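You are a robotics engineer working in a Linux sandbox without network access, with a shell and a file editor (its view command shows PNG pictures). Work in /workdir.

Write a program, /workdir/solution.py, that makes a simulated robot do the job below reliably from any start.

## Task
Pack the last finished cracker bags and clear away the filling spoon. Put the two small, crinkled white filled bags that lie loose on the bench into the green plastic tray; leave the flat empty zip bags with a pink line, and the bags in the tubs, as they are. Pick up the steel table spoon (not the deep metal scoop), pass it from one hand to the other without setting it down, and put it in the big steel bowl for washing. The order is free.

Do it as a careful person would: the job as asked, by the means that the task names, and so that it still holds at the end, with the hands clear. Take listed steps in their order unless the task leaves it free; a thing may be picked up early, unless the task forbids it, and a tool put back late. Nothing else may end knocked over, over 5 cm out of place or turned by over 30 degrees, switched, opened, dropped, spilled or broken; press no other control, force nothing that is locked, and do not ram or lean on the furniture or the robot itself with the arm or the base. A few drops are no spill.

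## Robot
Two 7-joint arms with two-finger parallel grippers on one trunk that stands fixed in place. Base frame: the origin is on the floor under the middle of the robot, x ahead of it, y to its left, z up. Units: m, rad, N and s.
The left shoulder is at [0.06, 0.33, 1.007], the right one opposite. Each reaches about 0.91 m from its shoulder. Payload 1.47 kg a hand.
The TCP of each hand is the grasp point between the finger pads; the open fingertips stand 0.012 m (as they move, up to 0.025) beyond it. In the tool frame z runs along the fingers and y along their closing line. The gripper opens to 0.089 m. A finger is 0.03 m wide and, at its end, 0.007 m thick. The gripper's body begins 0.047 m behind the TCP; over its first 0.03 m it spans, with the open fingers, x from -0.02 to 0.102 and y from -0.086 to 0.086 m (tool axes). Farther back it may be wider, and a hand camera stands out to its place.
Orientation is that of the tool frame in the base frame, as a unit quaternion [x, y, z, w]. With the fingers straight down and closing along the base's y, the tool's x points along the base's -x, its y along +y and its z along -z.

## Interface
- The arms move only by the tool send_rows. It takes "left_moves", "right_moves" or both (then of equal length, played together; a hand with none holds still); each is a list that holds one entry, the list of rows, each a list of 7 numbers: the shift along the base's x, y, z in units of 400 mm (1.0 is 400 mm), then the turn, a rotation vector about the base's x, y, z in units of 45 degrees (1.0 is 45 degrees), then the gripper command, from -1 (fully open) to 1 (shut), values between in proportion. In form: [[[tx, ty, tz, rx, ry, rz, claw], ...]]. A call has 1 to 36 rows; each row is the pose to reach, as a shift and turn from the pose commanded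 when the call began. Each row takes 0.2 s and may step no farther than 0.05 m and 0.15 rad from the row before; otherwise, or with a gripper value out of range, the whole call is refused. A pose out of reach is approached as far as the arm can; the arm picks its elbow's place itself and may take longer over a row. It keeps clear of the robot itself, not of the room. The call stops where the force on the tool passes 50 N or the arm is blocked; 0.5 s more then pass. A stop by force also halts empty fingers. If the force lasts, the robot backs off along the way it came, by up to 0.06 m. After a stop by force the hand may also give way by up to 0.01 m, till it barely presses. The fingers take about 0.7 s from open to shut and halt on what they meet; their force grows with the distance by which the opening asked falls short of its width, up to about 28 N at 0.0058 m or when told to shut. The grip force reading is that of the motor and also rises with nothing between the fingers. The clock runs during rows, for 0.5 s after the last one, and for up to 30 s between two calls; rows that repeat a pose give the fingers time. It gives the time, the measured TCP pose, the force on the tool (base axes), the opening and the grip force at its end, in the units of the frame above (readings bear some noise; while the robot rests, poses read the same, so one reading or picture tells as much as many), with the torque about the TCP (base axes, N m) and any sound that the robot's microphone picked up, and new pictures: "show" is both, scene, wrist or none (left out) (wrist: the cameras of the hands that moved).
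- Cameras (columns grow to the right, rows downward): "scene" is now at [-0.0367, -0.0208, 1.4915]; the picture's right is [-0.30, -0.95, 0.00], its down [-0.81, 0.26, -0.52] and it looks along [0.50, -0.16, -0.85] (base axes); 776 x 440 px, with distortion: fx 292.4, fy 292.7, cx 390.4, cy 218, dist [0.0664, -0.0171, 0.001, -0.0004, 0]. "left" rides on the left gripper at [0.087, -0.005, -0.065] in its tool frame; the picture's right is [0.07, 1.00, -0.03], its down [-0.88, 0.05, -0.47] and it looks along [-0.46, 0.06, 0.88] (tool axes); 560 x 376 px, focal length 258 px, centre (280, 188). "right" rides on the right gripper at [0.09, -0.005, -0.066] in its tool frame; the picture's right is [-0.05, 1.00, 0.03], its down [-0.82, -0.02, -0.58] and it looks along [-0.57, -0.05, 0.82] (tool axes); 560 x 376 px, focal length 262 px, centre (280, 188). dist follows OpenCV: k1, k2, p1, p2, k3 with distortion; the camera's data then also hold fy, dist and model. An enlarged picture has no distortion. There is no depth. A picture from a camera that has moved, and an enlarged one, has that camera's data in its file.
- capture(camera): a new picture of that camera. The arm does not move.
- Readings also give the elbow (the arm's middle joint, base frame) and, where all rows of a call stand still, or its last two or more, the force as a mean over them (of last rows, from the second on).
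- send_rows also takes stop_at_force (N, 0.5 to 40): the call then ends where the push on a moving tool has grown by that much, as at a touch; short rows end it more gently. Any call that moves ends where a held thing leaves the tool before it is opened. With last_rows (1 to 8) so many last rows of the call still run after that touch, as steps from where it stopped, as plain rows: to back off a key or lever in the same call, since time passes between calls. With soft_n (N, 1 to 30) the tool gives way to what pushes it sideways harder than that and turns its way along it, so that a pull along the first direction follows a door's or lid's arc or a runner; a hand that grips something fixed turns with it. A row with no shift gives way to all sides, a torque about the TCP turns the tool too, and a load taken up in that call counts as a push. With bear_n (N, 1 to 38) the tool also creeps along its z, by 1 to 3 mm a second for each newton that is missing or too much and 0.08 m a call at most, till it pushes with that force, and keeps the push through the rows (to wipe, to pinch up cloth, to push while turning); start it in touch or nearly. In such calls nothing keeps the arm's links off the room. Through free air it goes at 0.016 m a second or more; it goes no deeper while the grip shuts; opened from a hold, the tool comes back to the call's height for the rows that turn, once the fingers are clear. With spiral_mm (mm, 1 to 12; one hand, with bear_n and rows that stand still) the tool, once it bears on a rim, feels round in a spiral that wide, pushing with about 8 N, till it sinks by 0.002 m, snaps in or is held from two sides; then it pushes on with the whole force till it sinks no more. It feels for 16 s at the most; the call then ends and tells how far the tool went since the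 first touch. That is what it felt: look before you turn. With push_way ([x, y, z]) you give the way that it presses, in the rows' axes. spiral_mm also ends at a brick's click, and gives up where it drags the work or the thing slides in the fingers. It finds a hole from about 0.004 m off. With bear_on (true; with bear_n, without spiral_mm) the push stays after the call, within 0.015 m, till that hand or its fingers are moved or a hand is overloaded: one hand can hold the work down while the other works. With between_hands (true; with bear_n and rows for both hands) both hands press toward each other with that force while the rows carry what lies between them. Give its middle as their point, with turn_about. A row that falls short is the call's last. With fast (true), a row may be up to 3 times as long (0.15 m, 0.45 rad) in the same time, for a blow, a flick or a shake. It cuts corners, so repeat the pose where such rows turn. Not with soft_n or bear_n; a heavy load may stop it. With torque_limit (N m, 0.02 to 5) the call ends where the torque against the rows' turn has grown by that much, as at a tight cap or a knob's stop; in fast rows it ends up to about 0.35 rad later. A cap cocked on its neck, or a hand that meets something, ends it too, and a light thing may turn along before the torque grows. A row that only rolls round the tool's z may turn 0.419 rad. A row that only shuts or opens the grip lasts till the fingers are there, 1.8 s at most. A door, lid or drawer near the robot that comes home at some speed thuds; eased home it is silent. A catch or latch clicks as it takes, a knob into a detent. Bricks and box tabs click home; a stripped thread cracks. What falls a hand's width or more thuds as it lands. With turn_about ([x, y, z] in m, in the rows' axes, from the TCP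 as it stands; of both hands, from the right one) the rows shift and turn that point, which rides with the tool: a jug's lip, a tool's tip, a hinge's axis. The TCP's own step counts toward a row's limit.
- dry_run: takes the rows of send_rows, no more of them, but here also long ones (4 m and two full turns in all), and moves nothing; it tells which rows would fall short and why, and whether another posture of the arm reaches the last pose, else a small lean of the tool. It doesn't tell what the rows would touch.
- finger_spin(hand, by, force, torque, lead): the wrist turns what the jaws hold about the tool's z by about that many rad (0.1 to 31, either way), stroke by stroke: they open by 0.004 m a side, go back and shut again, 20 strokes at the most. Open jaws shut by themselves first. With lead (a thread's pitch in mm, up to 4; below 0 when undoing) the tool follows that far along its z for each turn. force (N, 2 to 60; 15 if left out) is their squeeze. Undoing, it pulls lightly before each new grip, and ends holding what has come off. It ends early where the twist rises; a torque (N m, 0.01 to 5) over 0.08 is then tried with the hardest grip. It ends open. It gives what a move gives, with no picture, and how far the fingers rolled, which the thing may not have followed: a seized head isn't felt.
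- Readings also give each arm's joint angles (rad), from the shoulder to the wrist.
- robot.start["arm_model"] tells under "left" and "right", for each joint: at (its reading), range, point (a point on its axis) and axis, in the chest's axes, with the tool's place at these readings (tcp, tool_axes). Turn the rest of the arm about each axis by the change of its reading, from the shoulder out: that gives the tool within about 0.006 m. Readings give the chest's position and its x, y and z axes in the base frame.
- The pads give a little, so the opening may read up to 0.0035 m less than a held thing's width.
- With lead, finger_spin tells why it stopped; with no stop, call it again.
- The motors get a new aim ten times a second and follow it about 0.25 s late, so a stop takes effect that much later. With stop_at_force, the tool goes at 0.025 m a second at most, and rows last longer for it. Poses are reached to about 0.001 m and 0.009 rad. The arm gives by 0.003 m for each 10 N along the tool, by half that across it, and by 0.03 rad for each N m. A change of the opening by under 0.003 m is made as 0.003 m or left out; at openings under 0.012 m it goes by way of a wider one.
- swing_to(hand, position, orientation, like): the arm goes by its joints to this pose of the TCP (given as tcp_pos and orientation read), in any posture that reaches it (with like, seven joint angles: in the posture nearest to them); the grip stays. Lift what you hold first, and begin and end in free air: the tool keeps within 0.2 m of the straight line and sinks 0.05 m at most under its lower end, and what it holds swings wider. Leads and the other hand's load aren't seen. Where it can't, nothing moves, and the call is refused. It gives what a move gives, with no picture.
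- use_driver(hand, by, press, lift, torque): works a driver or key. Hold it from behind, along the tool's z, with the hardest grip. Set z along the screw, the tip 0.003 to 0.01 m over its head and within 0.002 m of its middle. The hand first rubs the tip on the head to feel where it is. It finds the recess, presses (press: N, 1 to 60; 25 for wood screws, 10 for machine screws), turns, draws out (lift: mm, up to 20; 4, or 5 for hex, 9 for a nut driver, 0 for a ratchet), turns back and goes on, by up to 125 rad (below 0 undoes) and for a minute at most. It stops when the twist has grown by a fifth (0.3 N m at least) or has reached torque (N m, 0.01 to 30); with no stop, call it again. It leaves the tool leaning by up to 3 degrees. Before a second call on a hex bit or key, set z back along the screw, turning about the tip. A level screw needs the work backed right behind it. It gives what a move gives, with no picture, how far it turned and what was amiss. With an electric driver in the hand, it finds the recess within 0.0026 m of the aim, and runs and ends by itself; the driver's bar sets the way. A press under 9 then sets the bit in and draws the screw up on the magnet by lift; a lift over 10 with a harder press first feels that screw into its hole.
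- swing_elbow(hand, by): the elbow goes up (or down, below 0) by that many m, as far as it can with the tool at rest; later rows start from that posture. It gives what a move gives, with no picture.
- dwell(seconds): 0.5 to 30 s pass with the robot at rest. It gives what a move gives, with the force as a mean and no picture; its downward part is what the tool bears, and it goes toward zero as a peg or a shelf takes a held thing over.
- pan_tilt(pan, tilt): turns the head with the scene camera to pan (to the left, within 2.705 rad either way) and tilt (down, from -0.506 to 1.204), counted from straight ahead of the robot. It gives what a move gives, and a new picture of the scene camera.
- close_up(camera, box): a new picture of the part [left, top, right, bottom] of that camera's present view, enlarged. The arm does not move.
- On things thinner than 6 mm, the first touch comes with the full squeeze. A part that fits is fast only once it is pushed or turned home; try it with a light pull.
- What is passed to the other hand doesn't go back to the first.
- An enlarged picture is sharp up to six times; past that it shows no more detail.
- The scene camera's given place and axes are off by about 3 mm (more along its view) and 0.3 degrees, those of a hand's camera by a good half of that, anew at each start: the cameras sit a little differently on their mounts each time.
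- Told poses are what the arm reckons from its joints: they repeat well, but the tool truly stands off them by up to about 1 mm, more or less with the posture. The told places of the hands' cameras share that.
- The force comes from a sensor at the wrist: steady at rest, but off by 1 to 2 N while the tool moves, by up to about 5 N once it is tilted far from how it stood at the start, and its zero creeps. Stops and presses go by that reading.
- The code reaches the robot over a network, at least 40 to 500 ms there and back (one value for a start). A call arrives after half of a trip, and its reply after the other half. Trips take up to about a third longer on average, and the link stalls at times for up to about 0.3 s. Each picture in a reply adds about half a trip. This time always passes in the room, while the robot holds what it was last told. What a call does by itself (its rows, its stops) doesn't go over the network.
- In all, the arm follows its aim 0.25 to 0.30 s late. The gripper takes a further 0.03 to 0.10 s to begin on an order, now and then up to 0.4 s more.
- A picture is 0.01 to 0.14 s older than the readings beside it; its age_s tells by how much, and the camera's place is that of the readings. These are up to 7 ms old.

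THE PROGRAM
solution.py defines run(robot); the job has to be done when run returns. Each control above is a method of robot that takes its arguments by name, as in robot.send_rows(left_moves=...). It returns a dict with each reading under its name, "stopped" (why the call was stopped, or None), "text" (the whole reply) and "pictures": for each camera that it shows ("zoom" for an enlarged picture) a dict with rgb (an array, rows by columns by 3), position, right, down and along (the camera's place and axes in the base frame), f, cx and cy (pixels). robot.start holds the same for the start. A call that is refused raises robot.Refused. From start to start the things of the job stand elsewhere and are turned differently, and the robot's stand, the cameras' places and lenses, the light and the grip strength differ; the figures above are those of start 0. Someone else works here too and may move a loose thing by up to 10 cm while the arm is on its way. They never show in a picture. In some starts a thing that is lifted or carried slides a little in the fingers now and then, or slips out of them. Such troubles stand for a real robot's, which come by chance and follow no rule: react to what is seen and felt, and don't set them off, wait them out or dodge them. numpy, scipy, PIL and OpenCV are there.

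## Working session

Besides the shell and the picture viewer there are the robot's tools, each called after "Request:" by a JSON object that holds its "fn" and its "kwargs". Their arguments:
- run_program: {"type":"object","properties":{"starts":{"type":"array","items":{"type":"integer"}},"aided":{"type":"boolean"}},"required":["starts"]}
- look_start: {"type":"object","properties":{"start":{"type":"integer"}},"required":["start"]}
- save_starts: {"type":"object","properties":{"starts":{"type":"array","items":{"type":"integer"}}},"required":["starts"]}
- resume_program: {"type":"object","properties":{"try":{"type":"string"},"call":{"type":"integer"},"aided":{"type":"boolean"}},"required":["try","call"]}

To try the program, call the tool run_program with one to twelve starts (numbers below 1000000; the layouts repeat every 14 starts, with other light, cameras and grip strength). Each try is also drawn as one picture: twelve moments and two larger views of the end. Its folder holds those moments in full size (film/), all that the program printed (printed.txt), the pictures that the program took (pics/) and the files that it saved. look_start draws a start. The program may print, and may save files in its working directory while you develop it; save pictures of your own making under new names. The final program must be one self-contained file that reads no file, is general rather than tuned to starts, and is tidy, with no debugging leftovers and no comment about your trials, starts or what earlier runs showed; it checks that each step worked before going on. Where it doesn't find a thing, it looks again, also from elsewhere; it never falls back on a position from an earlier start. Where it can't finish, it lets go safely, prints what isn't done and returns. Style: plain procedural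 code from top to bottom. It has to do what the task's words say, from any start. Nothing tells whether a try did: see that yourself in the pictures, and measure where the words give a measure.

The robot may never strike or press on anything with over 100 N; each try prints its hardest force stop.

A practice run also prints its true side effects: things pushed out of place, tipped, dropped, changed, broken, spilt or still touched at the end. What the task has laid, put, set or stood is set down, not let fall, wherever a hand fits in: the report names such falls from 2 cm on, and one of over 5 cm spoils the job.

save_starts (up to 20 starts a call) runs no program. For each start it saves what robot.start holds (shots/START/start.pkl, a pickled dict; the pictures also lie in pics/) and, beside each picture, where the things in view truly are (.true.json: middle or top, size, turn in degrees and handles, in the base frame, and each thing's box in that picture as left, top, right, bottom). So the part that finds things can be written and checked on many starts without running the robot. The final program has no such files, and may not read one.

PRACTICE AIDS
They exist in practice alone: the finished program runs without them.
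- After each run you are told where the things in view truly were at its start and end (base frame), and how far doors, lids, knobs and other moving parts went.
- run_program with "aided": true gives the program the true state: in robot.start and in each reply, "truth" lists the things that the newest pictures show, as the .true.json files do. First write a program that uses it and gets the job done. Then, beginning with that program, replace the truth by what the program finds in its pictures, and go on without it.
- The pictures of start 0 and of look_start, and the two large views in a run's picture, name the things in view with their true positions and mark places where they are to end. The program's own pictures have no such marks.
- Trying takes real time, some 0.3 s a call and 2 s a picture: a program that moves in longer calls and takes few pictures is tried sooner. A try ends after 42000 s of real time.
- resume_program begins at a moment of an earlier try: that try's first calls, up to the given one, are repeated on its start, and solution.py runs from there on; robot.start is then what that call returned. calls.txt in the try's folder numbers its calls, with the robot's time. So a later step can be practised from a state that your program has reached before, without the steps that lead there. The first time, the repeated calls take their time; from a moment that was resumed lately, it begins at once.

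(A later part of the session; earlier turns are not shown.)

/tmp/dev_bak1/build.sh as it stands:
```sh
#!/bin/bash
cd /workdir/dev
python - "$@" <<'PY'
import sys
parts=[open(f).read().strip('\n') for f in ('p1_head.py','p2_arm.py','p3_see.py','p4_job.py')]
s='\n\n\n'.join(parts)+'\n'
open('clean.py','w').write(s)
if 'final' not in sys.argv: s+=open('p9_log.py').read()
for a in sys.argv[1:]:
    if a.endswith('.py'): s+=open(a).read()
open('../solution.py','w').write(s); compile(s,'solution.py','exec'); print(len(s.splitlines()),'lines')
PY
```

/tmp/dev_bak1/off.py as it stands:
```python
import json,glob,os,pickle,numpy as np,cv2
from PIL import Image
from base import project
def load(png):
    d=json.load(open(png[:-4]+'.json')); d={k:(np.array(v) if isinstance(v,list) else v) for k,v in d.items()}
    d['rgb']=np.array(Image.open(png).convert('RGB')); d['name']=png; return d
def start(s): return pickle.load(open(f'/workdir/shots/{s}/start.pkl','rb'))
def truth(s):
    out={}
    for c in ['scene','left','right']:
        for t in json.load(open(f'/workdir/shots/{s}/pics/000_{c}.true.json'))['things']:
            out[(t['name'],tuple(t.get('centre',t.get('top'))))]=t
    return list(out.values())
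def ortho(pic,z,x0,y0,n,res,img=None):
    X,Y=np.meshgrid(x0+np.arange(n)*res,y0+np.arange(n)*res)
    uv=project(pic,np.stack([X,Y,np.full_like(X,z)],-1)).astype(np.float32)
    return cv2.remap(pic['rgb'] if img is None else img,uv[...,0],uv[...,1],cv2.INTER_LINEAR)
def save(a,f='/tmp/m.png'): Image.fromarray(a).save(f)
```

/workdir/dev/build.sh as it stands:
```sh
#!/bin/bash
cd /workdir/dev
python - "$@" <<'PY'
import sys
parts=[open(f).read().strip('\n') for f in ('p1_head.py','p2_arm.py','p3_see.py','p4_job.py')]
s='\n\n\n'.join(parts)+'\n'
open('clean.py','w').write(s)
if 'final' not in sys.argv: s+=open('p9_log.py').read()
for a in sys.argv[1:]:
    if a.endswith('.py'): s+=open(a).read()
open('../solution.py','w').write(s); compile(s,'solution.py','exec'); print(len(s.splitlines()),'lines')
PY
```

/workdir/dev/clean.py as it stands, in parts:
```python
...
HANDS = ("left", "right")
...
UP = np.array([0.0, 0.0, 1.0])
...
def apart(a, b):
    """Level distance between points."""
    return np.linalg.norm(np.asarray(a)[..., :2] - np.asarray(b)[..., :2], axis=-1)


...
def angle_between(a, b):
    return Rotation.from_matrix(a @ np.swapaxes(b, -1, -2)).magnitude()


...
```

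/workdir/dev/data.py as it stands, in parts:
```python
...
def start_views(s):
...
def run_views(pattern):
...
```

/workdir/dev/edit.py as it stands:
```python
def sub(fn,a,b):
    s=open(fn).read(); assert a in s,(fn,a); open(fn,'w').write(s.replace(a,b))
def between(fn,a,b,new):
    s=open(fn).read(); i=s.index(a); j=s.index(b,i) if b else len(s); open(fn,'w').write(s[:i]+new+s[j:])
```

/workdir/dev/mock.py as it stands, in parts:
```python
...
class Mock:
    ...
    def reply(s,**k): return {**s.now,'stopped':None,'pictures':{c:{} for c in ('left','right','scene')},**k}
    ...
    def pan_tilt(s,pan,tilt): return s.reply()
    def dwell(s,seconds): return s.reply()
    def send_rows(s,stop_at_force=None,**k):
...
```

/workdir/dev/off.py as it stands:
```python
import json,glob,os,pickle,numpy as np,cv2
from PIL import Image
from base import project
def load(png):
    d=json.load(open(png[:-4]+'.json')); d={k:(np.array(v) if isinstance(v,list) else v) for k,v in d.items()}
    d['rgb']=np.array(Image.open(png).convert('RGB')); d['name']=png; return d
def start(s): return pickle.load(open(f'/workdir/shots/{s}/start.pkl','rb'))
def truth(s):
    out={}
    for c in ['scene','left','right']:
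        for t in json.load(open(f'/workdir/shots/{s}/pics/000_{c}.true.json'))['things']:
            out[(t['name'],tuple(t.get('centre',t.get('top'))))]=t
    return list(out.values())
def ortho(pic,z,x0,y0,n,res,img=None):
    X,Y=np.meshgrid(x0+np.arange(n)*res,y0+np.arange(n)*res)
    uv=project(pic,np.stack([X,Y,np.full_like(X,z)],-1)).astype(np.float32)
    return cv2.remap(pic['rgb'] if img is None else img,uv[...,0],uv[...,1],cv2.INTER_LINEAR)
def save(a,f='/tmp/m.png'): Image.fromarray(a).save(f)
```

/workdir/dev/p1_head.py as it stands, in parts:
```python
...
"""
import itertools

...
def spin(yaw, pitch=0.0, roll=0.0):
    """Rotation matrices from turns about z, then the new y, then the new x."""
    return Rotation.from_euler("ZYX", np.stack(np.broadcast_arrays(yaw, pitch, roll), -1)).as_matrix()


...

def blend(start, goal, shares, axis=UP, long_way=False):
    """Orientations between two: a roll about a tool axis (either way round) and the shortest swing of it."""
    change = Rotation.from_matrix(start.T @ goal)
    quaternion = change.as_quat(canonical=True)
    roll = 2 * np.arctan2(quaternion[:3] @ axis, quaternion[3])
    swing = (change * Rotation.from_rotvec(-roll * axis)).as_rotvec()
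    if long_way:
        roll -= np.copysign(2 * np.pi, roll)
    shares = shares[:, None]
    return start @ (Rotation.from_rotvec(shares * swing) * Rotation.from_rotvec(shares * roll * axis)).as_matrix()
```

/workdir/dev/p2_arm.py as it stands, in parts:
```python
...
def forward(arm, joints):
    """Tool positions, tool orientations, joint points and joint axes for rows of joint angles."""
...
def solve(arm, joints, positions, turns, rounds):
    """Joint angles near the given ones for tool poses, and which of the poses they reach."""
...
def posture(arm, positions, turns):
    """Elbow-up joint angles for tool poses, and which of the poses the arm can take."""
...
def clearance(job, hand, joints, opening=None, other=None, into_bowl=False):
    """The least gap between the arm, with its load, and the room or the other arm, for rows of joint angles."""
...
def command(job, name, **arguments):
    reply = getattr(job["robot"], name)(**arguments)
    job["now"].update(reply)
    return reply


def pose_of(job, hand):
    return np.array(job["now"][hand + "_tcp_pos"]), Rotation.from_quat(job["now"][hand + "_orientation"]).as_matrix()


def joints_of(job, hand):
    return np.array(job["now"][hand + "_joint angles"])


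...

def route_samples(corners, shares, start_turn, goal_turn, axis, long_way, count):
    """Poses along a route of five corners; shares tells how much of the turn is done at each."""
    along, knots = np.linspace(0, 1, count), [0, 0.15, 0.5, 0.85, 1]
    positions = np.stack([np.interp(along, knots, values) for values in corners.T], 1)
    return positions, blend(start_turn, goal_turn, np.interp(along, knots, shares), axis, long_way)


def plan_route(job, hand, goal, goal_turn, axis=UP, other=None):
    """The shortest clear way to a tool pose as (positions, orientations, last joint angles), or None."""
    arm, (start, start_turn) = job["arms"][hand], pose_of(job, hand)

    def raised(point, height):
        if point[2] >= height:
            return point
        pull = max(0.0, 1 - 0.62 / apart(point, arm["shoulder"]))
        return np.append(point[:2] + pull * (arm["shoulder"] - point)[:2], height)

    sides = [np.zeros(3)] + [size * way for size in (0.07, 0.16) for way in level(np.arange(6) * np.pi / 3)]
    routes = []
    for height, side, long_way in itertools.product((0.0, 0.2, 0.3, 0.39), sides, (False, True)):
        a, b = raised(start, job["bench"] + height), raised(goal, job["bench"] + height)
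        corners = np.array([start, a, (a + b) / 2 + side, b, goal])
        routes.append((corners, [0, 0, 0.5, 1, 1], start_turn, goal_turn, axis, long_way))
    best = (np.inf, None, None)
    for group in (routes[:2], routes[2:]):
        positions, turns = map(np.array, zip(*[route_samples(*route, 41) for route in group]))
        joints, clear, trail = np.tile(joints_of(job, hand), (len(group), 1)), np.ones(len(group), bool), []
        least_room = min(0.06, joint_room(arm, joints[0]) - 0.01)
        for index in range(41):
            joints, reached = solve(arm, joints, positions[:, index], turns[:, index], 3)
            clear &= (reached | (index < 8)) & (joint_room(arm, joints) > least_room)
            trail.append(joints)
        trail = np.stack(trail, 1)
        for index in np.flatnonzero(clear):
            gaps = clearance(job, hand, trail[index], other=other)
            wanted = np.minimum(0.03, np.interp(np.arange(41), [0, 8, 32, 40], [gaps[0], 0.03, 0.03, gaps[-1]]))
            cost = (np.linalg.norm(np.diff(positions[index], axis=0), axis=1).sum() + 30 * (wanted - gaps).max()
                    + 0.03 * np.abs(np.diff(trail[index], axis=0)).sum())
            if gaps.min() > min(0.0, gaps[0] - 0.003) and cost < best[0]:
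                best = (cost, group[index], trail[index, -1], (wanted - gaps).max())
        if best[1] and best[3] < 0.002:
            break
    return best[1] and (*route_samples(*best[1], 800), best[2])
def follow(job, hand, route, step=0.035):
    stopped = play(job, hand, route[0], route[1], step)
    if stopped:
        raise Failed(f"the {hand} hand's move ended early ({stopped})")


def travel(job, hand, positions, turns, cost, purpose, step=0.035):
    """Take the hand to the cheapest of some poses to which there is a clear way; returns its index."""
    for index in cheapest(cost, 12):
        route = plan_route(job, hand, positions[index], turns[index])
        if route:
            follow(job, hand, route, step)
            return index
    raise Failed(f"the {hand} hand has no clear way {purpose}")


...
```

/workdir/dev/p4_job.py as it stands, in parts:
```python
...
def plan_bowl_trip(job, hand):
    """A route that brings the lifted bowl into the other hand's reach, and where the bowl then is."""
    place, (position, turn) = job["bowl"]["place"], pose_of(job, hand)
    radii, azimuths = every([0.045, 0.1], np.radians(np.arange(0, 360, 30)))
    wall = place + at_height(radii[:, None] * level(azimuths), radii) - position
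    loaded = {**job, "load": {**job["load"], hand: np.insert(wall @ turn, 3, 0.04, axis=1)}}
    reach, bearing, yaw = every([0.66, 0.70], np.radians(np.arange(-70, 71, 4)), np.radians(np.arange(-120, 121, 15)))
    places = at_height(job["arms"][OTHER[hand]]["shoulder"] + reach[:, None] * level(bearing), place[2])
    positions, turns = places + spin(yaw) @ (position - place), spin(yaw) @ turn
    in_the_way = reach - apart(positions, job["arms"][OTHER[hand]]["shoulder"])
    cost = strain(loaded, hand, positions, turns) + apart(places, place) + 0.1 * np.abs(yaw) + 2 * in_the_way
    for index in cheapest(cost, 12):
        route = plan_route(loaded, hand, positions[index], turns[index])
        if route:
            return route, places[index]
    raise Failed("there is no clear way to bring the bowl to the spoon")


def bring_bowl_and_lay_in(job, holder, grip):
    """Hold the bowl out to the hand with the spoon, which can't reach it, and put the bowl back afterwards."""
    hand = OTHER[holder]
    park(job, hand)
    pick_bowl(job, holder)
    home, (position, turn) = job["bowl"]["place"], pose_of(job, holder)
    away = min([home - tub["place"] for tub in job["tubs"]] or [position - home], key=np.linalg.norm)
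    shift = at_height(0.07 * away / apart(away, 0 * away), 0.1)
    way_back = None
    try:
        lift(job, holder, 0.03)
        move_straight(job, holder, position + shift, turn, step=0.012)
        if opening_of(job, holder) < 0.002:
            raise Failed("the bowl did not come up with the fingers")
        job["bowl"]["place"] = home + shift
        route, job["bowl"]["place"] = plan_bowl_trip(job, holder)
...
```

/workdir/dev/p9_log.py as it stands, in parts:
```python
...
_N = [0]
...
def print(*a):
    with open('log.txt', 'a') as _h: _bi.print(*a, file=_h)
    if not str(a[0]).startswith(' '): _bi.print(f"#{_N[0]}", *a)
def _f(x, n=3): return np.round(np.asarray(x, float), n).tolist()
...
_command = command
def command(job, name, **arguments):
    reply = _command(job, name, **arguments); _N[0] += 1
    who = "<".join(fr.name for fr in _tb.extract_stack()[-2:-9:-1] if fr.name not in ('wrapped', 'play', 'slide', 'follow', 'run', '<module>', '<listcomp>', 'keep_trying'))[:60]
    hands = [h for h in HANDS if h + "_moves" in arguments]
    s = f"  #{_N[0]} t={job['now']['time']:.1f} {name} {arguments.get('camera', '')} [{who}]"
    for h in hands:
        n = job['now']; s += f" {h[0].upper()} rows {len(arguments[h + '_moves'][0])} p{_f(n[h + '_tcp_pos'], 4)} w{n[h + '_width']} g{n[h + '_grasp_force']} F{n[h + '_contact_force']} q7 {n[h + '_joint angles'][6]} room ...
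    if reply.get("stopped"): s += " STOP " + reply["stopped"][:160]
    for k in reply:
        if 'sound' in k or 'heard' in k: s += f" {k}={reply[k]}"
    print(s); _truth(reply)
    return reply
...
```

```bash
cd /workdir/dev && cat > /tmp/q.py <<'EOF'
import sys; sys.path.insert(0,'/workdir/dev')
from data import *
def swivel(arm,q):
    _,_,P,_=forward(arm,q[None]); s,e,w=P[0,1],P[0,3],P[0,5]; a=(w-s)/np.linalg.norm(w-s); r=(e-s)-a*((e-s)@a); u=UP-a*a[2]
    return np.degrees(np.arctan2(np.cross(u,r)@a,u@r)), np.linalg.norm(r)*np.linalg.norm(u)-r[2], apart(w,s)
for pat in sys.argv[1:]:
  for d in run_views(pat):
    h=d['cam']
    if h=='scene': continue
    q=joints_of(d['job'],h); print(d['name'],h,np.round(q,1).tolist(),np.round(swivel(d['job']['arms'][h],q),3),d['who'][1])
for s in range(14):
    d=next(start_views(s)); print(s,[(np.round(joints_of(d['job'],h),1).tolist(),round(swivel(d['job']['arms'][h],joints_of(d['job'],h))[0])) for h in HANDS])
print(d['job']['arms']['left']['range'])
EOF
python /tmp/q.py 008_start1; grep -n "swing_elbow" *.py | head
```

```text
008_start1:000 left [0.8, -0.3, -0.2, 1.9, -0.0, 1.5, -2.5] [-3.852  0.     0.321] run
008_start1:000 right [1.6, -0.6, -0.9, 2.0, -0.5, 1.6, -2.3] [4.1219e+01 4.0000e-02 3.2100e-01] run
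008_start1:003 right [0.7, 0.6, -1.0, 1.7, 0.6, 0.4, -0.2] [-2.7833e+01  2.1000e-02  4.9700e-01] look_from_above
008_start1:006 left [0.1, 0.1, 0.1, 1.8, -0.2, 0.7, 0.3] [-0.979  0.     0.437] look_from_above
008_start1:009 right [1.9, 0.3, -1.6, 2.0, 0.8, 0.8, -0.9] [-2.2724e+01  1.6000e-02  3.9700e-01] look_from_above
008_start1:012 right [1.2, 0.9, -1.1, 1.5, 0.8, 1.3, -0.5] [-43.42    0.044   0.545] aim
008_start1:014 right [1.2, 1.0, -1.0, 1.5, 0.9, 1.1, -0.6] [-44.444   0.049   0.546] aim
008_start1:020 right [1.2, 0.9, -1.0, 1.5, 0.9, 1.2, -0.6] [-44.07    0.048   0.545] bag_in_view
008_start1:022 right [0.2, 1.1, -1.0, 0.9, 1.2, 1.0, -0.6] [-4.8922e+01  2.9000e-02  6.1800e-01] look_from_above
008_start1:030 right [0.6, 1.3, -1.5, 0.8, 0.7, 1.2, 0.9] [-7.9812e+01  5.6000e-02  6.1700e-01] look_from_above
008_start1:032 right [1.5, 1.2, -1.7, 1.3, 0.7, 1.6, 1.2] [-79.533   0.103   0.545] look_from_above
008_start1:035 right [1.4, 1.1, -1.3, 1.4, 1.0, 1.4, 0.6] [-60.859   0.076   0.56 ] aim
008_start1:037 right [1.4, 1.2, -1.2, 1.4, 1.1, 1.3, 0.6] [-60.903   0.081   0.563] aim
008_start1:043 right [1.4, 1.1, -1.2, 1.4, 1.1, 1.3, 0.6] [-59.86    0.079   0.561] bag_in_view
008_start1:045 right [0.3, 1.3, -1.2, 0.9, 1.2, 1.0, -0.2] [-6.3043e+01  4.4000e-02  6.2300e-01] look_from_above
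008_start1:053 right [0.6, 1.3, -1.6, 0.8, 0.9, 1.2, 0.9] [-8.6969e+01  6.4000e-02  6.1700e-01] look_from_above
008_start1:055 right [1.5, 1.2, -1.8, 1.0, 0.8, 2.2, 1.9] [-91.139   0.093   0.562] look_from_above
008_start1:058 right [1.9, 0.4, -1.3, 2.1, 0.5, 1.0, -2.2] [-2.4773e+01  2.1000e-02  4.0900e-01] aim
008_start1:060 right [1.7, 0.6, -1.1, 2.2, 0.7, 0.8, -2.3] [-28.418   0.03    0.414] aim
008_start1:070 right [2.0, 1.2, -1.5, 2.1, 1.2, 1.3, 1.8] [-67.077   0.147   0.422] hand_over
008_start1:071 left [0.1, 0.2, 0.3, 2.2, 0.7, 0.9, 1.1] [-3.285  0.     0.398] hand_over
008_start1:078 left [0.1, 0.1, 0.1, 1.8, -0.2, 0.7, 0.3] [-1.198  0.     0.44 ] look_from_above
008_start1:080 left [0.1, 0.5, -0.1, 1.5, 0.2, 1.1, 2.0] [2.548 0.    0.531] lay_in_bowl
008_start1:085 left [0.1, 0.5, -0.1, 1.5, 0.2, 1.1, 2.0] [3.048 0.    0.532] lay_in_bowl
0 [([1.1, -0.5, -0.4, 1.9, -0.2, 1.7, -2.4], -19), ([1.1, -0.6, -0.4, 2.1, -0.2, 1.6, -2.4], 25)]
1 [([0.8, -0.3, -0.2, 1.9, -0.0, 1.5, -2.5], -4), ([1.6, -0.6, -0.9, 2.0, -0.5, 1.6, -2.3], 41)]
2 [([0.5, -0.3, -0.2, 2.1, -0.1, 1.4, -2.7], -5), ([1.1, -0.4, -0.4, 2.0, -0.2, 1.6, -2.4], 16)]
3 [([0.7, -0.1, 0.1, 1.8, 0.0, 1.5, -2.4], 0), ([1.5, -0.9, -0.7, 2.1, -0.5, 1.8, -2.3], 57)]
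4 [([1.6, -0.4, -1.0, 2.0, -0.3, 1.4, -2.4], -25), ([1.6, -0.7, -0.9, 2.1, -0.5, 1.6, -2.3], 45)]
5 [([1.6, -0.5, -0.9, 2.0, -0.4, 1.5, -2.4], -33), ([1.0, -0.3, -0.3, 2.0, -0.1, 1.5, -2.4], 8)]
6 [([0.7, -0.2, -0.1, 1.8, -0.0, 1.6, -2.5], -1), ([1.4, -0.8, -0.7, 2.0, -0.5, 1.8, -2.4], 55)]
7 [([1.2, -0.5, -0.7, 2.1, -0.3, 1.5, -2.5], -27), ([1.6, -0.6, -0.9, 2.0, -0.5, 1.6, -2.3], 42)]
8 [([0.9, -0.3, -0.2, 1.8, -0.1, 1.6, -2.5], -6), ([1.6, -0.7, -0.9, 2.0, -0.5, 1.6, -2.3], 44)]
9 [([1.2, -0.4, -0.5, 2.1, -0.2, 1.4, -2.4], -17), ([1.6, -0.5, -0.9, 2.0, -0.4, 1.5, -2.4], 35)]
10 [([-1.5, -0.2, -0.0, 1.7, -0.0, 1.6, 1.6], -1), ([0.9, -0.0, 0.1, 1.5, 0.0, 1.7, -2.2], 0)]
11 [([-1.1, -0.6, 0.5, 2.2, 0.3, 1.5, 2.4], 27), ([0.9, -0.1, 0.1, 1.6, 0.0, 1.6, -2.2], 0)]
12 [([0.8, -0.5, -0.4, 2.2, -0.2, 1.4, -2.7], -15), ([0.8, -0.2, -0.3, 2.0, -0.1, 1.3, -2.6], 4)]
13 [([1.6, -0.7, -0.9, 2.0, -0.5, 1.6, -2.3], -45), ([1.3, -0.3, -0.8, 2.0, -0.2, 1.4, -2.5], 14)]
[[-3.05433  3.05433]
 [-2.02458  2.05949]
 [-3.05433  3.05433]
 [-0.05236  3.15905]
 [-3.05433  3.05433]
 [-1.65806  3.10669]
 [-3.05433  3.05433]]
```

```bash
cd /workdir/dev && python - <<'EOF'
from edit import *
f='p2_arm.py'
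sub(f,'''def travel(''','''def raise_elbow(job, hand):
    """Bring an elbow that has drifted sideways back up."""
    shoulder, elbow, wrist = forward(job["arms"][hand], joints_of(job, hand)[None])[2][0, [1, 3, 5]]
    axis = (wrist - shoulder) / np.linalg.norm(wrist - shoulder)
    out = np.cross(axis, np.cross(elbow - shoulder, axis))
    sag = np.linalg.norm(out) * np.linalg.norm(axis[:2]) - out[2]
    if sag > 0.015:
        with contextlib.suppress(job["robot"].Refused):
            command(job, "swing_elbow", hand=hand, by=float(sag))


def travel(''')
sub(f,'''            follow(job, hand, route, step)
            return index''','''            follow(job, hand, route, step)
            raise_elbow(job, hand)
            return index''')
sub('p1_head.py','import itertools','import contextlib\nimport itertools')
f='mock.py'
sub(f,'''    def dwell(''','''    class Refused(Exception): pass
    def swing_elbow(s,hand,by):
        arm=s.arms[hand]; q=np.array([s.now[hand+'_joint angles']]); p,R,P,A=forward(arm,q); z0=P[0,3,2]
        for _ in range(60):
            t,_,P,A=forward(arm,q); J=np.concatenate([np.cross(A,t[:,None]-P),A],2)[0]; n=np.linalg.svd(J.T)[2][-1]
            c=solve(arm,q+np.outer([0.05,-0.05],n),np.repeat(p,2,0),np.repeat(R,2,0),2)[0]; z=forward(arm,c)[2][:,3,2]
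            if z.max()<P[0,3,2] or z.max()>z0+by: break
            q=c[z.argmax()][None]
        s.now[hand+'_joint angles']=q[0]; return s.reply()
    def dwell(''')
f='p9_log.py'
sub(f,'''hands = [h for h in HANDS if h + "_moves" in arguments]''','''hands = [h for h in HANDS if h + "_moves" in arguments]
    if name == 'swing_elbow': h = arguments['hand']; s += f" {h} by {arguments['by']:.3f} elbow {_before[h + '_elbow'][2]} -> {job['now'][h + '_elbow'][2]} tcp moved {_f(np.subtract(job['now'][h + '_tcp_pos'], _before[h + '_tcp_pos']), 4)} q {_f(_before[h + '_joint angles'], 1)} -> {_f(joints_of(job, h), 1)} dt {job['now']['time'] - _before['time']:.1f}"''')
sub(f,"    reply = _command(job, name, **arguments); _N[0] += 1","""    _before = dict(job['now'])
    try: reply = _command(job, name, **arguments)
    except Exception as e: print('REFUSED', name, str(e)[:300]); raise
    _N[0] += 1""")
EOF
./build.sh; export OMP_NUM_THREADS=1 OPENBLAS_NUM_THREADS=1; (python mock.py -v 10 > /tmp/a.txt 2>&1 &  python mock.py 11 > /tmp/b.txt 2>&1; wait); head -50 /tmp/a.txt | cut -c1-200; head -8 /tmp/b.txt
```

```text
1290 lines
start 10
      right to its resting place [0.355, -0.536, 1.127] z [-0.0, -0.0, -1.0] q [-0.2, -0.4, -0.3, 2.0, -0.1, 1.6, 0.0] rank 0 gap [0.12]
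      left to a viewpoint [0.59, 0.381, 1.074] z [0.1, 0.5, -0.9] q [-1.0, 0.3, 1.3, 1.6, -0.8, 1.5, 1.8] rank 0 gap [0.123]
      left to a viewpoint [0.45, 0.987, 1.074] z [0.1, 0.5, -0.9] q [-1.2, 0.8, 0.5, 0.8, -0.6, 1.1, 0.6] rank 0 gap [0.099]
      left to a viewpoint [0.233, 0.655, 1.045] z [-0.2, 0.4, -0.9] q [-1.4, -0.6, 0.5, 2.4, -0.2, 1.0, 1.2] rank 0 gap [0.081]
      left to the bag [0.228, 0.648, 0.896] z [-0.0, 0.0, -1.0] q [-1.6, -0.3, 0.5, 2.5, 0.2, 0.9, 2.0] rank 0 gap [0.12]
      left to the bag [0.228, 0.648, 0.816] z [-0.0, 0.0, -1.0] q [-1.6, -0.1, 0.5, 2.6, 0.1, 0.6, 2.0] rank 0 gap [0.099]
      left to a viewpoint [0.582, 0.365, 0.926] z [0.3, 0.4, -0.9] q [-1.9, -0.2, 1.9, 2.2, -0.4, 0.7, 1.4] rank 0 gap [0.122]
      left to the tray [0.55, 0.34, 0.847] z [0.0, 0.0, -1.0] q [-2.2, -0.4, 2.1, 2.1, 0.5, 0.9, 2.1] rank 0 gap [0.059]
  bag left tray local [-0.0, -0.048] yaw 180 lean 0
      left to a viewpoint [0.589, 0.372, 1.045] z [0.4, 0.3, -0.9] q [-1.9, 0.2, 2.1, 2.1, -0.7, 0.9, 1.2] rank 0 gap [0.149]
      left to a viewpoint [0.235, 0.653, 1.045] z [-0.1, 0.5, -0.9] q [-4.0, 0.7, 3.1, 2.5, -0.5, 1.0, 1.1] rank 0 gap [0.044]
   !! unreachable left [0.235, 0.653, 1.045] [-3.99, 0.67, 3.13, 2.54, -0.5, 0.98, 1.1]
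   !! unreachable left [0.235, 0.653, 1.045] [-3.99, 0.67, 3.13, 2.54, -0.5, 0.98, 1.1]
   !! unreachable left [0.235, 0.654, 1.041] [-3.96, 0.66, 3.09, 2.54, -0.51, 0.98, 0.98]
   !! unreachable left [0.235, 0.655, 1.038] [-3.93, 0.65, 3.07, 2.54, -0.52, 0.99, 0.87]
   !! unreachable left [0.235, 0.656, 1.035] [-3.91, 0.64, 3.04, 2.54, -0.53, 0.99, 0.75]
   !! unreachable left [0.234, 0.657, 1.031] [-3.88, 0.64, 3.01, 2.53, -0.54, 0.99, 0.63]
   !! unreachable left [0.234, 0.658, 1.027] [-3.85, 0.63, 2.98, 2.53, -0.54, 1.0, 0.51]
   !! unreachable left [0.234, 0.659, 1.024] [-3.82, 0.62, 2.95, 2.53, -0.55, 1.0, 0.39]
   !! unreachable left [0.234, 0.66, 1.02] [-3.79, 0.62, 2.91, 2.53, -0.56, 1.0, 0.27]
   !! unreachable left [0.234, 0.661, 1.017] [-3.77, 0.61, 2.89, 2.52, -0.57, 1.0, 0.15]
   !! unreachable left [0.234, 0.662, 1.013] [-3.74, 0.6, 2.86, 2.52, -0.57, 1.01, 0.03]
   !! unreachable left [0.233, 0.663, 1.01] [-3.71, 0.6, 2.82, 2.52, -0.58, 1.01, -0.09]
   !! unreachable left [0.233, 0.663, 1.006] [-3.69, 0.59, 2.79, 2.52, -0.59, 1.01, -0.21]
   !! unreachable left [0.233, 0.664, 1.003] [-3.66, 0.59, 2.76, 2.51, -0.59, 1.01, -0.33]
   !! unreachable left [0.233, 0.665, 0.999] [-3.63, 0.59, 2.73, 2.51, -0.6, 1.01, -0.45]
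   !! unreachable left [0.233, 0.666, 0.996] [-3.61, 0.58, 2.7, 2.51, -0.6, 1.02, -0.58]
   !! unreachable left [0.233, 0.667, 0.992] [-3.58, 0.58, 2.67, 2.51, -0.61, 1.02, -0.7]
   !! unreachable left [0.232, 0.668, 0.989] [-3.55, 0.57, 2.64, 2.5, -0.61, 1.02, -0.81]
   !! unreachable left [0.232, 0.669, 0.985] [-3.52, 0.57, 2.61, 2.5, -0.62, 1.02, -0.94]
   !! unreachable left [0.232, 0.67, 0.981] [-3.5, 0.57, 2.57, 2.49, -0.62, 1.02, -1.06]
   !! unreachable left [0.232, 0.671, 0.978] [-3.47, 0.57, 2.54, 2.49, -0.63, 1.03, -1.18]
   !! unreachable left [0.232, 0.672, 0.974] [-3.44, 0.56, 2.51, 2.49, -0.63, 1.03, -1.31]
   !! unreachable left [0.232, 0.673, 0.971] [-3.41, 0.56, 2.48, 2.48, -0.63, 1.03, -1.43]
   !! unreachable left [0.238, 0.674, 0.967] [-3.37, 0.54, 2.44, 2.47, -0.63, 1.03, -1.55]
   !! unreachable left [0.245, 0.675, 0.964] [-3.33, 0.52, 2.41, 2.45, -0.62, 1.02, -1.67]
   !! unreachable left [0.251, 0.676, 0.96] [-3.28, 0.51, 2.38, 2.44, -0.62, 1.02, -1.78]
   !! unreachable left [0.258, 0.677, 0.957] [-3.24, 0.49, 2.34, 2.43, -0.61, 1.01, -1.9]
   !! unreachable left [0.264, 0.678, 0.953] [-3.19, 0.47, 2.3, 2.41, -0.6, 1.01, -2.03]
   !! unreachable left [0.271, 0.679, 0.95] [-3.15, 0.45, 2.26, 2.39, -0.59, 1.0, -2.15]
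   !! unreachable left [0.277, 0.68, 0.946] [-3.1, 0.43, 2.22, 2.38, -0.57, 1.0, -2.27]
   !! unreachable left [0.323, 0.686, 0.921] [-2.68, 0.31, 1.84, 2.26, -0.45, 0.96, -3.17]
   !! unreachable left [0.329, 0.687, 0.918] [-2.59, 0.3, 1.76, 2.24, -0.43, 0.95, -3.3]
   !! unreachable left [0.336, 0.688, 0.914] [-2.5, 0.3, 1.67, 2.22, -0.43, 0.96, -3.42]
   !! unreachable left [0.342, 0.689, 0.911] [-2.41, 0.32, 1.59, 2.2, -0.44, 0.96, -3.53]
   !! unreachable left [0.349, 0.69, 0.907] [-2.33, 0.36, 1.52, 2.18, -0.47, 0.98, -3.63]
   !! unreachable left [0.355, 0.691, 0.904] [-2.26, 0.4, 1.48, 2.15, -0.5, 1.0, -3.72]
   !! unreachable left [0.362, 0.692, 0.9] [-2.21, 0.45, 1.44, 2.13, -0.54, 1.02, -3.81]
   !! unreachable left [0.368, 0.693, 0.897] [-2.16, 0.49, 1.42, 2.1, -0.57, 1.04, -3.9]
start 11
  bag left tray local [0.0, -0.048] yaw 0 lean 0
   !! unreachable left [0.488, 0.469, 0.871] [-2.18, -0.25, 1.83, 2.25, 0.32, 0.85, 3.37]
   !! unreachable left [0.488, 0.469, 0.844] [-2.28, -0.32, 1.94, 2.27, 0.42, 0.8, 3.31]
   !! unreachable left [0.488, 0.469, 0.818] [-2.37, -0.38, 2.05, 2.28, 0.51, 0.75, 3.24]
   !! unreachable left [0.488, 0.469, 0.806] [-2.41, -0.41, 2.09, 2.28, 0.55, 0.72, 3.22]
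   !! unreachable left [0.488, 0.469, 0.794] [-2.44, -0.44, 2.13, 2.29, 0.59, 0.7, 3.19]
   !! unreachable left [0.488, 0.469, 0.783] [-2.47, -0.46, 2.17, 2.28, 0.63, 0.68, 3.16]
```

```bash
cd /workdir/dev && python - <<'EOF'
from edit import *
f='p2_arm.py'
between(f,'def raise_elbow(','def travel(','''def untwist(job, hand):
    """Bring an arm whose elbow has drifted sideways back to its elbow-up posture, if the way there is clear."""
    arm, joints, (position, turn) = job["arms"][hand], joints_of(job, hand), pose_of(job, hand)
    (upright,), (reached,) = posture(arm, position[None], turn[None])
    way = np.linspace(joints, upright, 12)
    stray = np.linalg.norm(forward(arm, way)[0] - position, axis=1).max()
    if reached and abs(joints[2] - upright[2]) > 0.5 and stray < 0.06 and clearance(job, hand, way).min() > 0.01:
        with contextlib.suppress(job["robot"].Refused):
            command(job, "swing_to", hand=hand, position=position.tolist(),
                    orientation=Rotation.from_matrix(turn).as_quat().tolist(), like=upright.tolist())


''')
sub(f,'raise_elbow(job, hand)','untwist(job, hand)')
f='mock.py'
between(f,'    def swing_elbow(','    def dwell(','''    def swing_to(s,hand,position,orientation,like):
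        way=np.linspace(s.now[hand+'_joint angles'],like,12); P,R,_,_=forward(s.arms[hand],way)
        if V: print('        swing',f(way[-1]-way[0],1),'stray',f(P[6]-position),f(angle_between(R[6],R[0])))
        s.now[hand+'_joint angles']=np.array(like); return s.reply()
''')
sub('p9_log.py',"if name == 'swing_elbow'","if name == 'swing_to'")
sub('p9_log.py',"by {arguments['by']:.3f}","like {_f(arguments['like'], 1)}")
EOF
./build.sh; export OMP_NUM_THREADS=1 OPENBLAS_NUM_THREADS=1; (python mock.py -v 10 > /tmp/a.txt 2>&1 &  python mock.py -v 1 > /tmp/b.txt 2>&1; wait); grep -v '!!' /tmp/a.txt | head -50 | cut -c1-200; grep swing /tmp/b.txt
```

```text
1291 lines
start 10
      right to its resting place [0.355, -0.536, 1.127] z [-0.0, -0.0, -1.0] q [-0.2, -0.4, -0.3, 2.0, -0.1, 1.6, 0.0] rank 0 gap [0.12]
        swing [1.1, -0.2, -1.3, 0.0, 0.3, -0.2, -0.2] stray [0.001, -0.007, -0.03] 0.08
      left to a viewpoint [0.59, 0.381, 1.074] z [0.1, 0.5, -0.9] q [0.1, 0.1, -0.0, 1.7, -0.5, 1.3, 1.6] rank 0 gap [0.123]
      left to a viewpoint [0.45, 0.987, 1.074] z [0.1, 0.5, -0.9] q [-0.8, 0.8, -0.4, 0.8, 0.1, 1.1, 0.4] rank 0 gap [0.099]
      left to a viewpoint [0.235, 0.653, 1.045] z [-0.1, 0.5, -0.9] q [-0.5, -0.7, -0.3, 2.5, -0.7, 1.1, 1.3] rank 0 gap [0.048]
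      left to the bag [0.228, 0.648, 0.896] z [-0.0, 0.0, -1.0] q [-0.6, -0.3, -0.5, 2.5, -0.2, 0.9, 2.2] rank 0 gap [0.119]
        swing [-0.5, 0.0, 0.5, 0.0, 0.1, -0.0, -0.1] stray [0.0, 0.001, 0.001] 0.003
      left to the bag [0.228, 0.648, 0.816] z [-0.0, 0.0, -1.0] q [-1.1, -0.1, 0.0, 2.6, 0.0, 0.6, 2.1] rank 0 gap [0.099]
        swing [0.7, -0.0, -0.7, 0.0, 0.1, -0.1, -0.1] stray [-0.001, -0.0, -0.004] 0.01
      left to a viewpoint [0.582, 0.365, 0.926] z [0.3, 0.4, -0.9] q [0.1, 0.1, -0.1, 2.1, -0.7, 0.8, 1.6] rank 0 gap [0.122]
      left to the tray [0.55, 0.34, 0.847] z [0.0, 0.0, -1.0] q [0.1, 0.2, -0.1, 2.1, 0.0, 0.8, 2.4] rank 0 gap [0.059]
  bag left tray local [-0.0, -0.048] yaw 180 lean 0
      left to a viewpoint [0.59, 0.375, 1.045] z [0.3, 0.4, -0.9] q [0.1, -0.0, -0.0, 1.9, -0.6, 1.0, 1.4] rank 0 gap [0.133]
      left to a viewpoint [0.233, 0.655, 1.045] z [-0.2, 0.4, -0.9] q [-0.3, -0.6, -0.4, 2.4, -0.7, 1.3, 1.7] rank 0 gap [0.084]
        swing [-0.6, -0.0, 0.6, 0.0, -0.1, -0.0, 0.1] stray [-0.0, -0.001, -0.003] 0.007
      left to the bag [0.368, 0.693, 0.897] z [0.0, 0.0, -1.0] q [-0.9, 0.1, 0.0, 2.1, 0.0, 0.9, 2.0] rank 0 gap [0.051]
      left to the bag [0.368, 0.693, 0.817] z [0.0, 0.0, -1.0] q [-0.9, 0.2, 0.0, 2.2, 0.0, 0.7, 2.0] rank 0 gap [0.051]
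        swing [0.5, -0.0, -0.5, 0.0, 0.1, -0.0, -0.0] stray [-0.0, -0.0, -0.002] 0.005
      left to a viewpoint [0.582, 0.365, 0.925] z [0.3, 0.4, -0.9] q [0.1, 0.1, -0.1, 2.1, -0.7, 0.8, 1.6] rank 0 gap [0.122]
      left to the tray [0.612, 0.412, 0.847] z [0.0, 0.0, -1.0] q [-0.0, 0.4, -0.1, 1.8, 0.1, 0.9, 2.2] rank 0 gap [0.059]
  bag left tray local [0.0, 0.048] yaw 180 lean 0
      left to a viewpoint [0.586, 0.383, 1.045] z [-0.2, 0.4, -0.9] q [0.2, 0.4, -0.1, 1.3, -0.4, 1.7, 2.2] rank 0 gap [0.096]
        swing [-0.5, -0.1, 0.7, -0.0, -0.3, 0.1, 0.2] stray [-0.002, -0.001, -0.012] 0.032
      left to a viewpoint [0.172, 0.836, 1.045] z [-0.5, -0.2, -0.9] q [-1.2, 0.4, -0.0, 1.3, -0.4, 1.8, 2.3] rank 0 gap [0.228]
      left to the spoon [0.183, 0.836, 0.897] z [0.0, -0.0, -1.0] q [-1.6, 0.3, 0.3, 1.9, -0.1, 1.0, -0.4] rank 0 gap [0.111]
      left to the spoon [0.183, 0.836, 0.817] z [0.0, -0.0, -1.0] q [-1.6, 0.4, 0.3, 2.0, -0.2, 0.8, -0.4] rank 0 gap [0.062]
  handover left n 880 cost 2.95 at [0.389, 0.402, 0.828] h 0.099 lean 32 giver z [0.0, -0.0, -1.0] taker z [0.34, 0.41, -0.85] 0.3s
        swing [0.8, 0.1, -0.9, 0.0, -0.4, -0.0, 0.3] stray [0.004, -0.001, 0.009] 0.021
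      left to the meeting place [0.389, 0.402, 0.828] z [0.0, -0.0, -1.0] q [-0.2, -0.2, 0.0, 2.7, 0.0, 0.6, 0.7] rank 0 gap [0.021]
      right to the spoon [0.324, 0.325, 0.869] z [0.3, 0.4, -0.8] q [1.1, 0.6, 0.2, 1.7, -0.7, 0.4, -2.3] rank 0 gap [0.037]
      left to its resting place [0.355, 0.537, 1.127] z [0.0, -0.0, -1.0] q [-0.4, -0.4, -0.2, 2.0, -0.1, 1.6, 0.5] rank 0 gap [0.082]
      right to its resting place [0.355, -0.536, 1.127] z [-0.0, -0.0, -1.0] q [-0.3, -0.4, -0.2, 2.0, -0.1, 1.6, 0.0] rank 0 gap [0.119]
      left to a viewpoint [0.448, 0.98, 1.005] z [0.1, 0.5, -0.9] q [-0.7, 0.7, -0.5, 1.2, 0.2, 0.8, 0.3] rank 0 gap [0.062]
        swing [-0.7, -0.1, 0.7, 0.0, -0.5, -0.1, 0.4] stray [-0.003, -0.001, -0.012] 0.03
      left to the bowl's rim [0.362, 0.846, 0.908] z [0.2, 0.4, -0.9] q [-1.0, 0.2, 0.0, 2.1, 0.0, 0.3, 1.6] rank 0 gap [0.037]
  trip to [0.389, 0.288, 0.829] tcp [[0.339, 0.934, 0.937], [0.32, 0.893, 1.12], [0.165, 0.643, 1.12], [0.329, 0.393, 1.118], [0.329, 0.393, 0.937]] turn 120 q [-0.73, -0.68, 0.13, 2.76, 0.59, 1.19, -
      right to the bowl [0.33, 0.267, 1.064] z [0.2, 0.1, -1.0] q [0.9, 0.6, 0.5, 1.0, -0.4, 1.5, -2.2] rank 2 gap [0.038]
  bowl right tool z [0.16, 0.06, -0.98] spoon centre h 0.063 ends [-0.091, -0.033, 0.089] [0.062, 0.023, 0.033] gap [0.021]
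      right to its resting place [0.355, -0.536, 1.127] z [-0.0, -0.0, -1.0] q [-0.3, -0.4, -0.2, 2.0, -0.1, 1.6, -0.0] rank 0 gap [0.119]
      left to its resting place [0.355, 0.537, 1.127] z [0.0, -0.0, -1.0] q [-0.8, -0.4, 0.1, 2.0, 0.1, 1.6, 0.4] rank 0 gap [0.119]
  rows 919 min gap -0.022 ['run', 'keep_trying', 'clear_spoon', 'hand_over', 'set_grip', 'set_grip'] 6.9s
        swing [-0.8, -0.2, 0.9, 0.0, -1.0, -0.0, 0.7] stray [-0.001, -0.01, -0.035] 0.081
        swing [0.5, -0.1, -0.7, 0.0, 0.5, -0.1, -0.3] stray [-0.008, 0.0, -0.018] 0.045
        swing [-0.6, -0.1, 0.7, 0.0, -0.3, -0.0, 0.2] stray [-0.003, -0.002, -0.008] 0.021
        swing [-1.1, 0.2, 0.7, 0.0, 0.4, -0.1, -0.4] stray [-0.011, 0.008, 0.022] 0.046
```

```bash
cd /workdir/dev && python - <<'EOF'
from edit import *
f='p2_arm.py'
sub(f,'''    stray = np.linalg.norm(forward(arm, way)[0] - position, axis=1).max()
    if reached and abs(joints[2] - upright[2]) > 0.5 and stray < 0.06 and clearance(job, hand, way).min() > 0.01:
''','''    stray = np.linalg.norm(forward(arm, way)[0] - position, axis=1).max()
    safe = stray < min(0.06, (position[2] - job["bench"] - 0.07) / 2) and clearance(job, hand, way).min() > 0.005
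    if reached and safe and abs(joints[2] - upright[2]) > 0.5:
''')
sub(f,'def route_samples(corners, shares, start_turn, goal_turn, axis, long_way, count):\n    """Poses along a route of five corners; shares tells how much of the turn is done at each."""','def route_samples(corners, start_turn, goal_turn, long_way, count):\n    """Poses along a route of five corners; the tool turns between the second and the fourth."""')
sub(f,'np.interp(along, knots, shares), axis, long_way)','np.interp(along, knots, [0, 0, 0.5, 1, 1]), long_way)')
sub(f,'def plan_route(job, hand, goal, goal_turn, axis=UP, other=None):','def plan_route(job, hand, goal, goal_turn, heights=(0.0, 0.2, 0.3, 0.39)):')
sub(f,'itertools.product((0.0, 0.2, 0.3, 0.39), sides','itertools.product(heights, sides')
sub(f,'(corners, [0, 0, 0.5, 1, 1], start_turn, goal_turn, axis, long_way)','(corners, start_turn, goal_turn, long_way)')
sub(f,'clearance(job, hand, trail[index], other=other)','clearance(job, hand, trail[index])')
f='p1_head.py'
between(f,'def blend(',None,'''def blend(start, goal, shares, long_way=False):
    """Orientations between two: a roll about the tool's z (either way round) and the shortest swing of it."""
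    change = Rotation.from_matrix(start.T @ goal)
    roll = 2 * np.arctan2(*change.as_quat(canonical=True)[2:])
    swing = (change * Rotation.from_rotvec(-roll * UP)).as_rotvec()
    if long_way:
        roll -= np.copysign(2 * np.pi, roll)
    return start @ Rotation.from_rotvec(shares[:, None] * swing).as_matrix() @ spin(shares * roll)
''')
f='p4_job.py'
sub(f,'plan_route(loaded, hand, positions[index], turns[index])','plan_route(loaded, hand, positions[index], turns[index], heights=[0.0])')
sub(f,'0.07 * away / apart(away, 0 * away)','0.12 * away / np.linalg.norm(away[:2])')
EOF
./build.sh; export OMP_NUM_THREADS=1 OPENBLAS_NUM_THREADS=1; (python mock.py 10 24 38 52 0 1 2 3 4 > /tmp/a.txt 2>&1 &  python mock.py 11 25 39 53 5 6 7 8 9 12 13 > /tmp/b.txt 2>&1; wait); cat /tmp/a.txt /tmp/b.txt | grep -v "bag .* tray local" | cut -c1-230 | head -90
```

```text
1290 lines
start 10
  handover left n 880 cost 2.95 at [0.389, 0.402, 0.828] h 0.099 lean 32 giver z [0.0, -0.0, -1.0] taker z [0.34, 0.41, -0.85] 0.3s
  trip to [0.389, 0.288, 0.829] tcp [[0.309, 0.974, 0.937], [0.309, 0.974, 0.937], [0.159, 0.683, 0.937], [0.329, 0.393, 0.937], [0.329, 0.393, 0.937]] turn 120 q [-0.92, -0.71, 0.29, 2.74, 0.69, 1.27, -0.46]
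  bowl right tool z [0.16, 0.06, -0.98] spoon centre h 0.063 ends [-0.091, -0.033, 0.089] [0.062, 0.023, 0.033] gap [0.021]
  rows 883 min gap -0.022 ['run', 'keep_trying', 'clear_spoon', 'hand_over', 'set_grip', 'set_grip'] 6.8s
Traceback (most recent call last):
  File "/workdir/dev/mock.py", line 87, in <module>
    spoon=[{'place':np.array(t['centre'][:2]+[b]),'yaw':np.radians(t['yaw']),'score':1} for t in T if t['name']=='spoon'][0])
          ~~~~~~~~~~~~~~~~~~~~~~~~~~~~~~~~~~~~~~~~~~~~~~~~~~~~~~~~~~~~~~~~~~~~~~~~~~~~~~~~~~~~~~~~~~~~~~~~~~~~~~~~~~~~~~~^^^
IndexError: list index out of range
start 11
  handover left n 1835 cost 1.9 at [0.417, 0.382, 0.83] h 0.099 lean 32 giver z [0.0, -0.0, -1.0] taker z [0.34, 0.41, -0.85] 0.6s
  trip to [0.345, 0.309, 0.83] tcp [[0.38, 0.813, 0.938], [0.38, 0.813, 0.938], [0.268, 0.758, 0.938], [0.314, 0.427, 0.938], [0.314, 0.427, 0.938]] turn 120 q [-0.81, -0.53, 0.09, 2.63, 0.48, 1.3, -0.67]
  bowl right tool z [-0.09, 0.15, -0.98] spoon centre h 0.063 ends [0.049, -0.084, 0.089] [-0.033, 0.057, 0.033] gap [0.021]
  rows 809 min gap -0.022 ['run', 'keep_trying', 'clear_spoon', 'hand_over', 'set_grip', 'set_grip'] 6.5s
start 25
  handover left n 1834 cost 1.91 at [0.417, 0.382, 0.83] h 0.099 lean 32 giver z [0.0, -0.0, -1.0] taker z [0.34, 0.41, -0.85] 0.6s
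  trip to [0.345, 0.31, 0.83] tcp [[0.38, 0.813, 0.938], [0.38, 0.813, 0.938], [0.268, 0.758, 0.938], [0.314, 0.427, 0.938], [0.314, 0.427, 0.938]] turn 120 q [-0.87, -0.53, 0.15, 2.63, 0.5, 1.32, -0.7]
  bowl right tool z [-0.09, 0.15, -0.98] spoon centre h 0.063 ends [0.049, -0.084, 0.089] [-0.033, 0.057, 0.033] gap [0.021]
  rows 812 min gap -0.022 ['run', 'keep_trying', 'clear_spoon', 'hand_over', 'set_grip', 'set_grip'] 6.4s
start 39
  handover left n 1833 cost 1.91 at [0.417, 0.382, 0.83] h 0.099 lean 32 giver z [0.0, -0.0, -1.0] taker z [0.34, 0.41, -0.85] 0.6s
  trip to [0.345, 0.309, 0.83] tcp [[0.38, 0.813, 0.938], [0.38, 0.813, 0.938], [0.268, 0.758, 0.938], [0.314, 0.427, 0.938], [0.314, 0.427, 0.938]] turn 120 q [-0.45, -0.54, -0.23, 2.64, 0.33, 1.23, -0.53]
  bowl right tool z [-0.09, 0.15, -0.98] spoon centre h 0.063 ends [0.049, -0.084, 0.089] [-0.033, 0.057, 0.033] gap [0.021]
  rows 810 min gap -0.022 ['run', 'keep_trying', 'clear_spoon', 'hand_over', 'set_grip', 'set_grip'] 6.4s
start 53
  handover left n 1835 cost 1.92 at [0.417, 0.382, 0.83] h 0.099 lean 32 giver z [0.0, -0.0, -1.0] taker z [0.34, 0.41, -0.85] 0.6s
  trip to [0.345, 0.31, 0.83] tcp [[0.38, 0.813, 0.938], [0.38, 0.813, 0.938], [0.267, 0.758, 0.938], [0.314, 0.427, 0.938], [0.314, 0.427, 0.938]] turn 120 q [-0.46, -0.54, -0.23, 2.64, 0.34, 1.24, -0.53]
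  bowl right tool z [-0.09, 0.15, -0.98] spoon centre h 0.063 ends [0.049, -0.084, 0.089] [-0.033, 0.057, 0.033] gap [0.021]
  rows 815 min gap -0.022 ['run', 'keep_trying', 'clear_spoon', 'hand_over', 'set_grip', 'set_grip'] 6.2s
start 5
  handover right n 1073 cost 1.27 at [0.397, -0.136, 0.815] h 0.099 lean 32 giver z [-0.0, 0.0, -1.0] taker z [-0.18, -0.5, -0.85] 0.5s
  bowl left tool z [0.2, 0.17, -0.97] spoon centre h 0.045 ends [0.054, 0.073, 0.103] [-0.041, -0.007, -0.016] gap [0.013]
  rows 605 min gap -0.022 ['run', 'keep_trying', 'clear_spoon', 'hand_over', 'set_grip', 'set_grip'] 5.1s
start 6
  handover right n 1406 cost 1.28 at [0.337, -0.145, 0.81] h 0.099 lean 32 giver z [-0.0, -0.0, -1.0] taker z [0.46, -0.26, -0.85] 0.6s
  bowl left tool z [0.04, -0.25, -0.97] spoon centre h 0.045 ends [-0.026, -0.083, 0.103] [-0.048, 0.039, -0.016] gap [0.011]
  rows 618 min gap -0.022 ['run', 'keep_trying', 'clear_spoon', 'hand_over', 'set_grip', 'set_grip'] 5.0s
start 7
  handover right n 1368 cost 1.24 at [0.45, -0.001, 0.81] h 0.099 lean 32 giver z [-0.0, 0.0, -1.0] taker z [-0.18, -0.5, -0.85] 0.5s
  bowl left tool z [0.25, 0.43, -0.87] spoon centre h 0.037 ends [0.001, 0.082, 0.11] [-0.043, 0.005, -0.037] gap [0.011]
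  rows 676 min gap -0.022 ['run', 'keep_trying', 'clear_spoon', 'hand_over', 'set_grip', 'set_grip'] 5.7s
start 8
  handover right n 1501 cost 1.31 at [0.35, 0.007, 0.824] h 0.099 lean 32 giver z [-0.0, -0.0, -1.0] taker z [0.0, -0.53, -0.85] 0.5s
  bowl left tool z [0.38, 0.32, -0.87] spoon centre h 0.037 ends [-0.013, 0.069, 0.11] [-0.081, 0.012, -0.037] gap [0.003]
  rows 747 min gap -0.022 ['run', 'keep_trying', 'clear_spoon', 'hand_over', 'set_grip', 'set_grip'] 6.1s
start 9
  handover right n 821 cost 1.28 at [0.409, -0.199, 0.811] h 0.099 lean 32 giver z [-0.0, -0.0, -1.0] taker z [0.46, -0.26, -0.85] 0.5s
  bowl left tool z [0.2, 0.17, -0.97] spoon centre h 0.045 ends [0.033, 0.08, 0.103] [-0.062, 0.001, -0.016] gap [0.011]
  rows 578 min gap -0.022 ['run', 'keep_trying', 'clear_spoon', 'hand_over', 'set_grip', 'set_grip'] 5.7s
start 12
  handover right n 821 cost 1.32 at [0.344, -0.149, 0.812] h 0.099 lean 32 giver z [-0.0, -0.0, -1.0] taker z [0.46, -0.26, -0.85] 0.5s
  bowl left tool z [0.04, -0.25, -0.97] spoon centre h 0.045 ends [-0.006, -0.091, 0.103] [-0.027, 0.032, -0.016] gap [0.013]
  rows 708 min gap -0.022 ['run', 'keep_trying', 'clear_spoon', 'hand_over', 'set_grip', 'set_grip'] 5.8s
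start 13
  handover right n 1010 cost 1.24 at [0.513, 0.055, 0.813] h 0.099 lean 32 giver z [-0.0, 0.0, -1.0] taker z [-0.18, -0.5, -0.85] 0.3s
  bowl left tool z [0.38, 0.32, -0.87] spoon centre h 0.037 ends [-0.03, 0.055, 0.11] [-0.098, -0.002, -0.037] gap [-0.001]
  rows 687 min gap -0.022 ['run', 'keep_trying', 'clear_spoon', 'hand_over', 'set_grip', 'set_grip'] 5.4s
```

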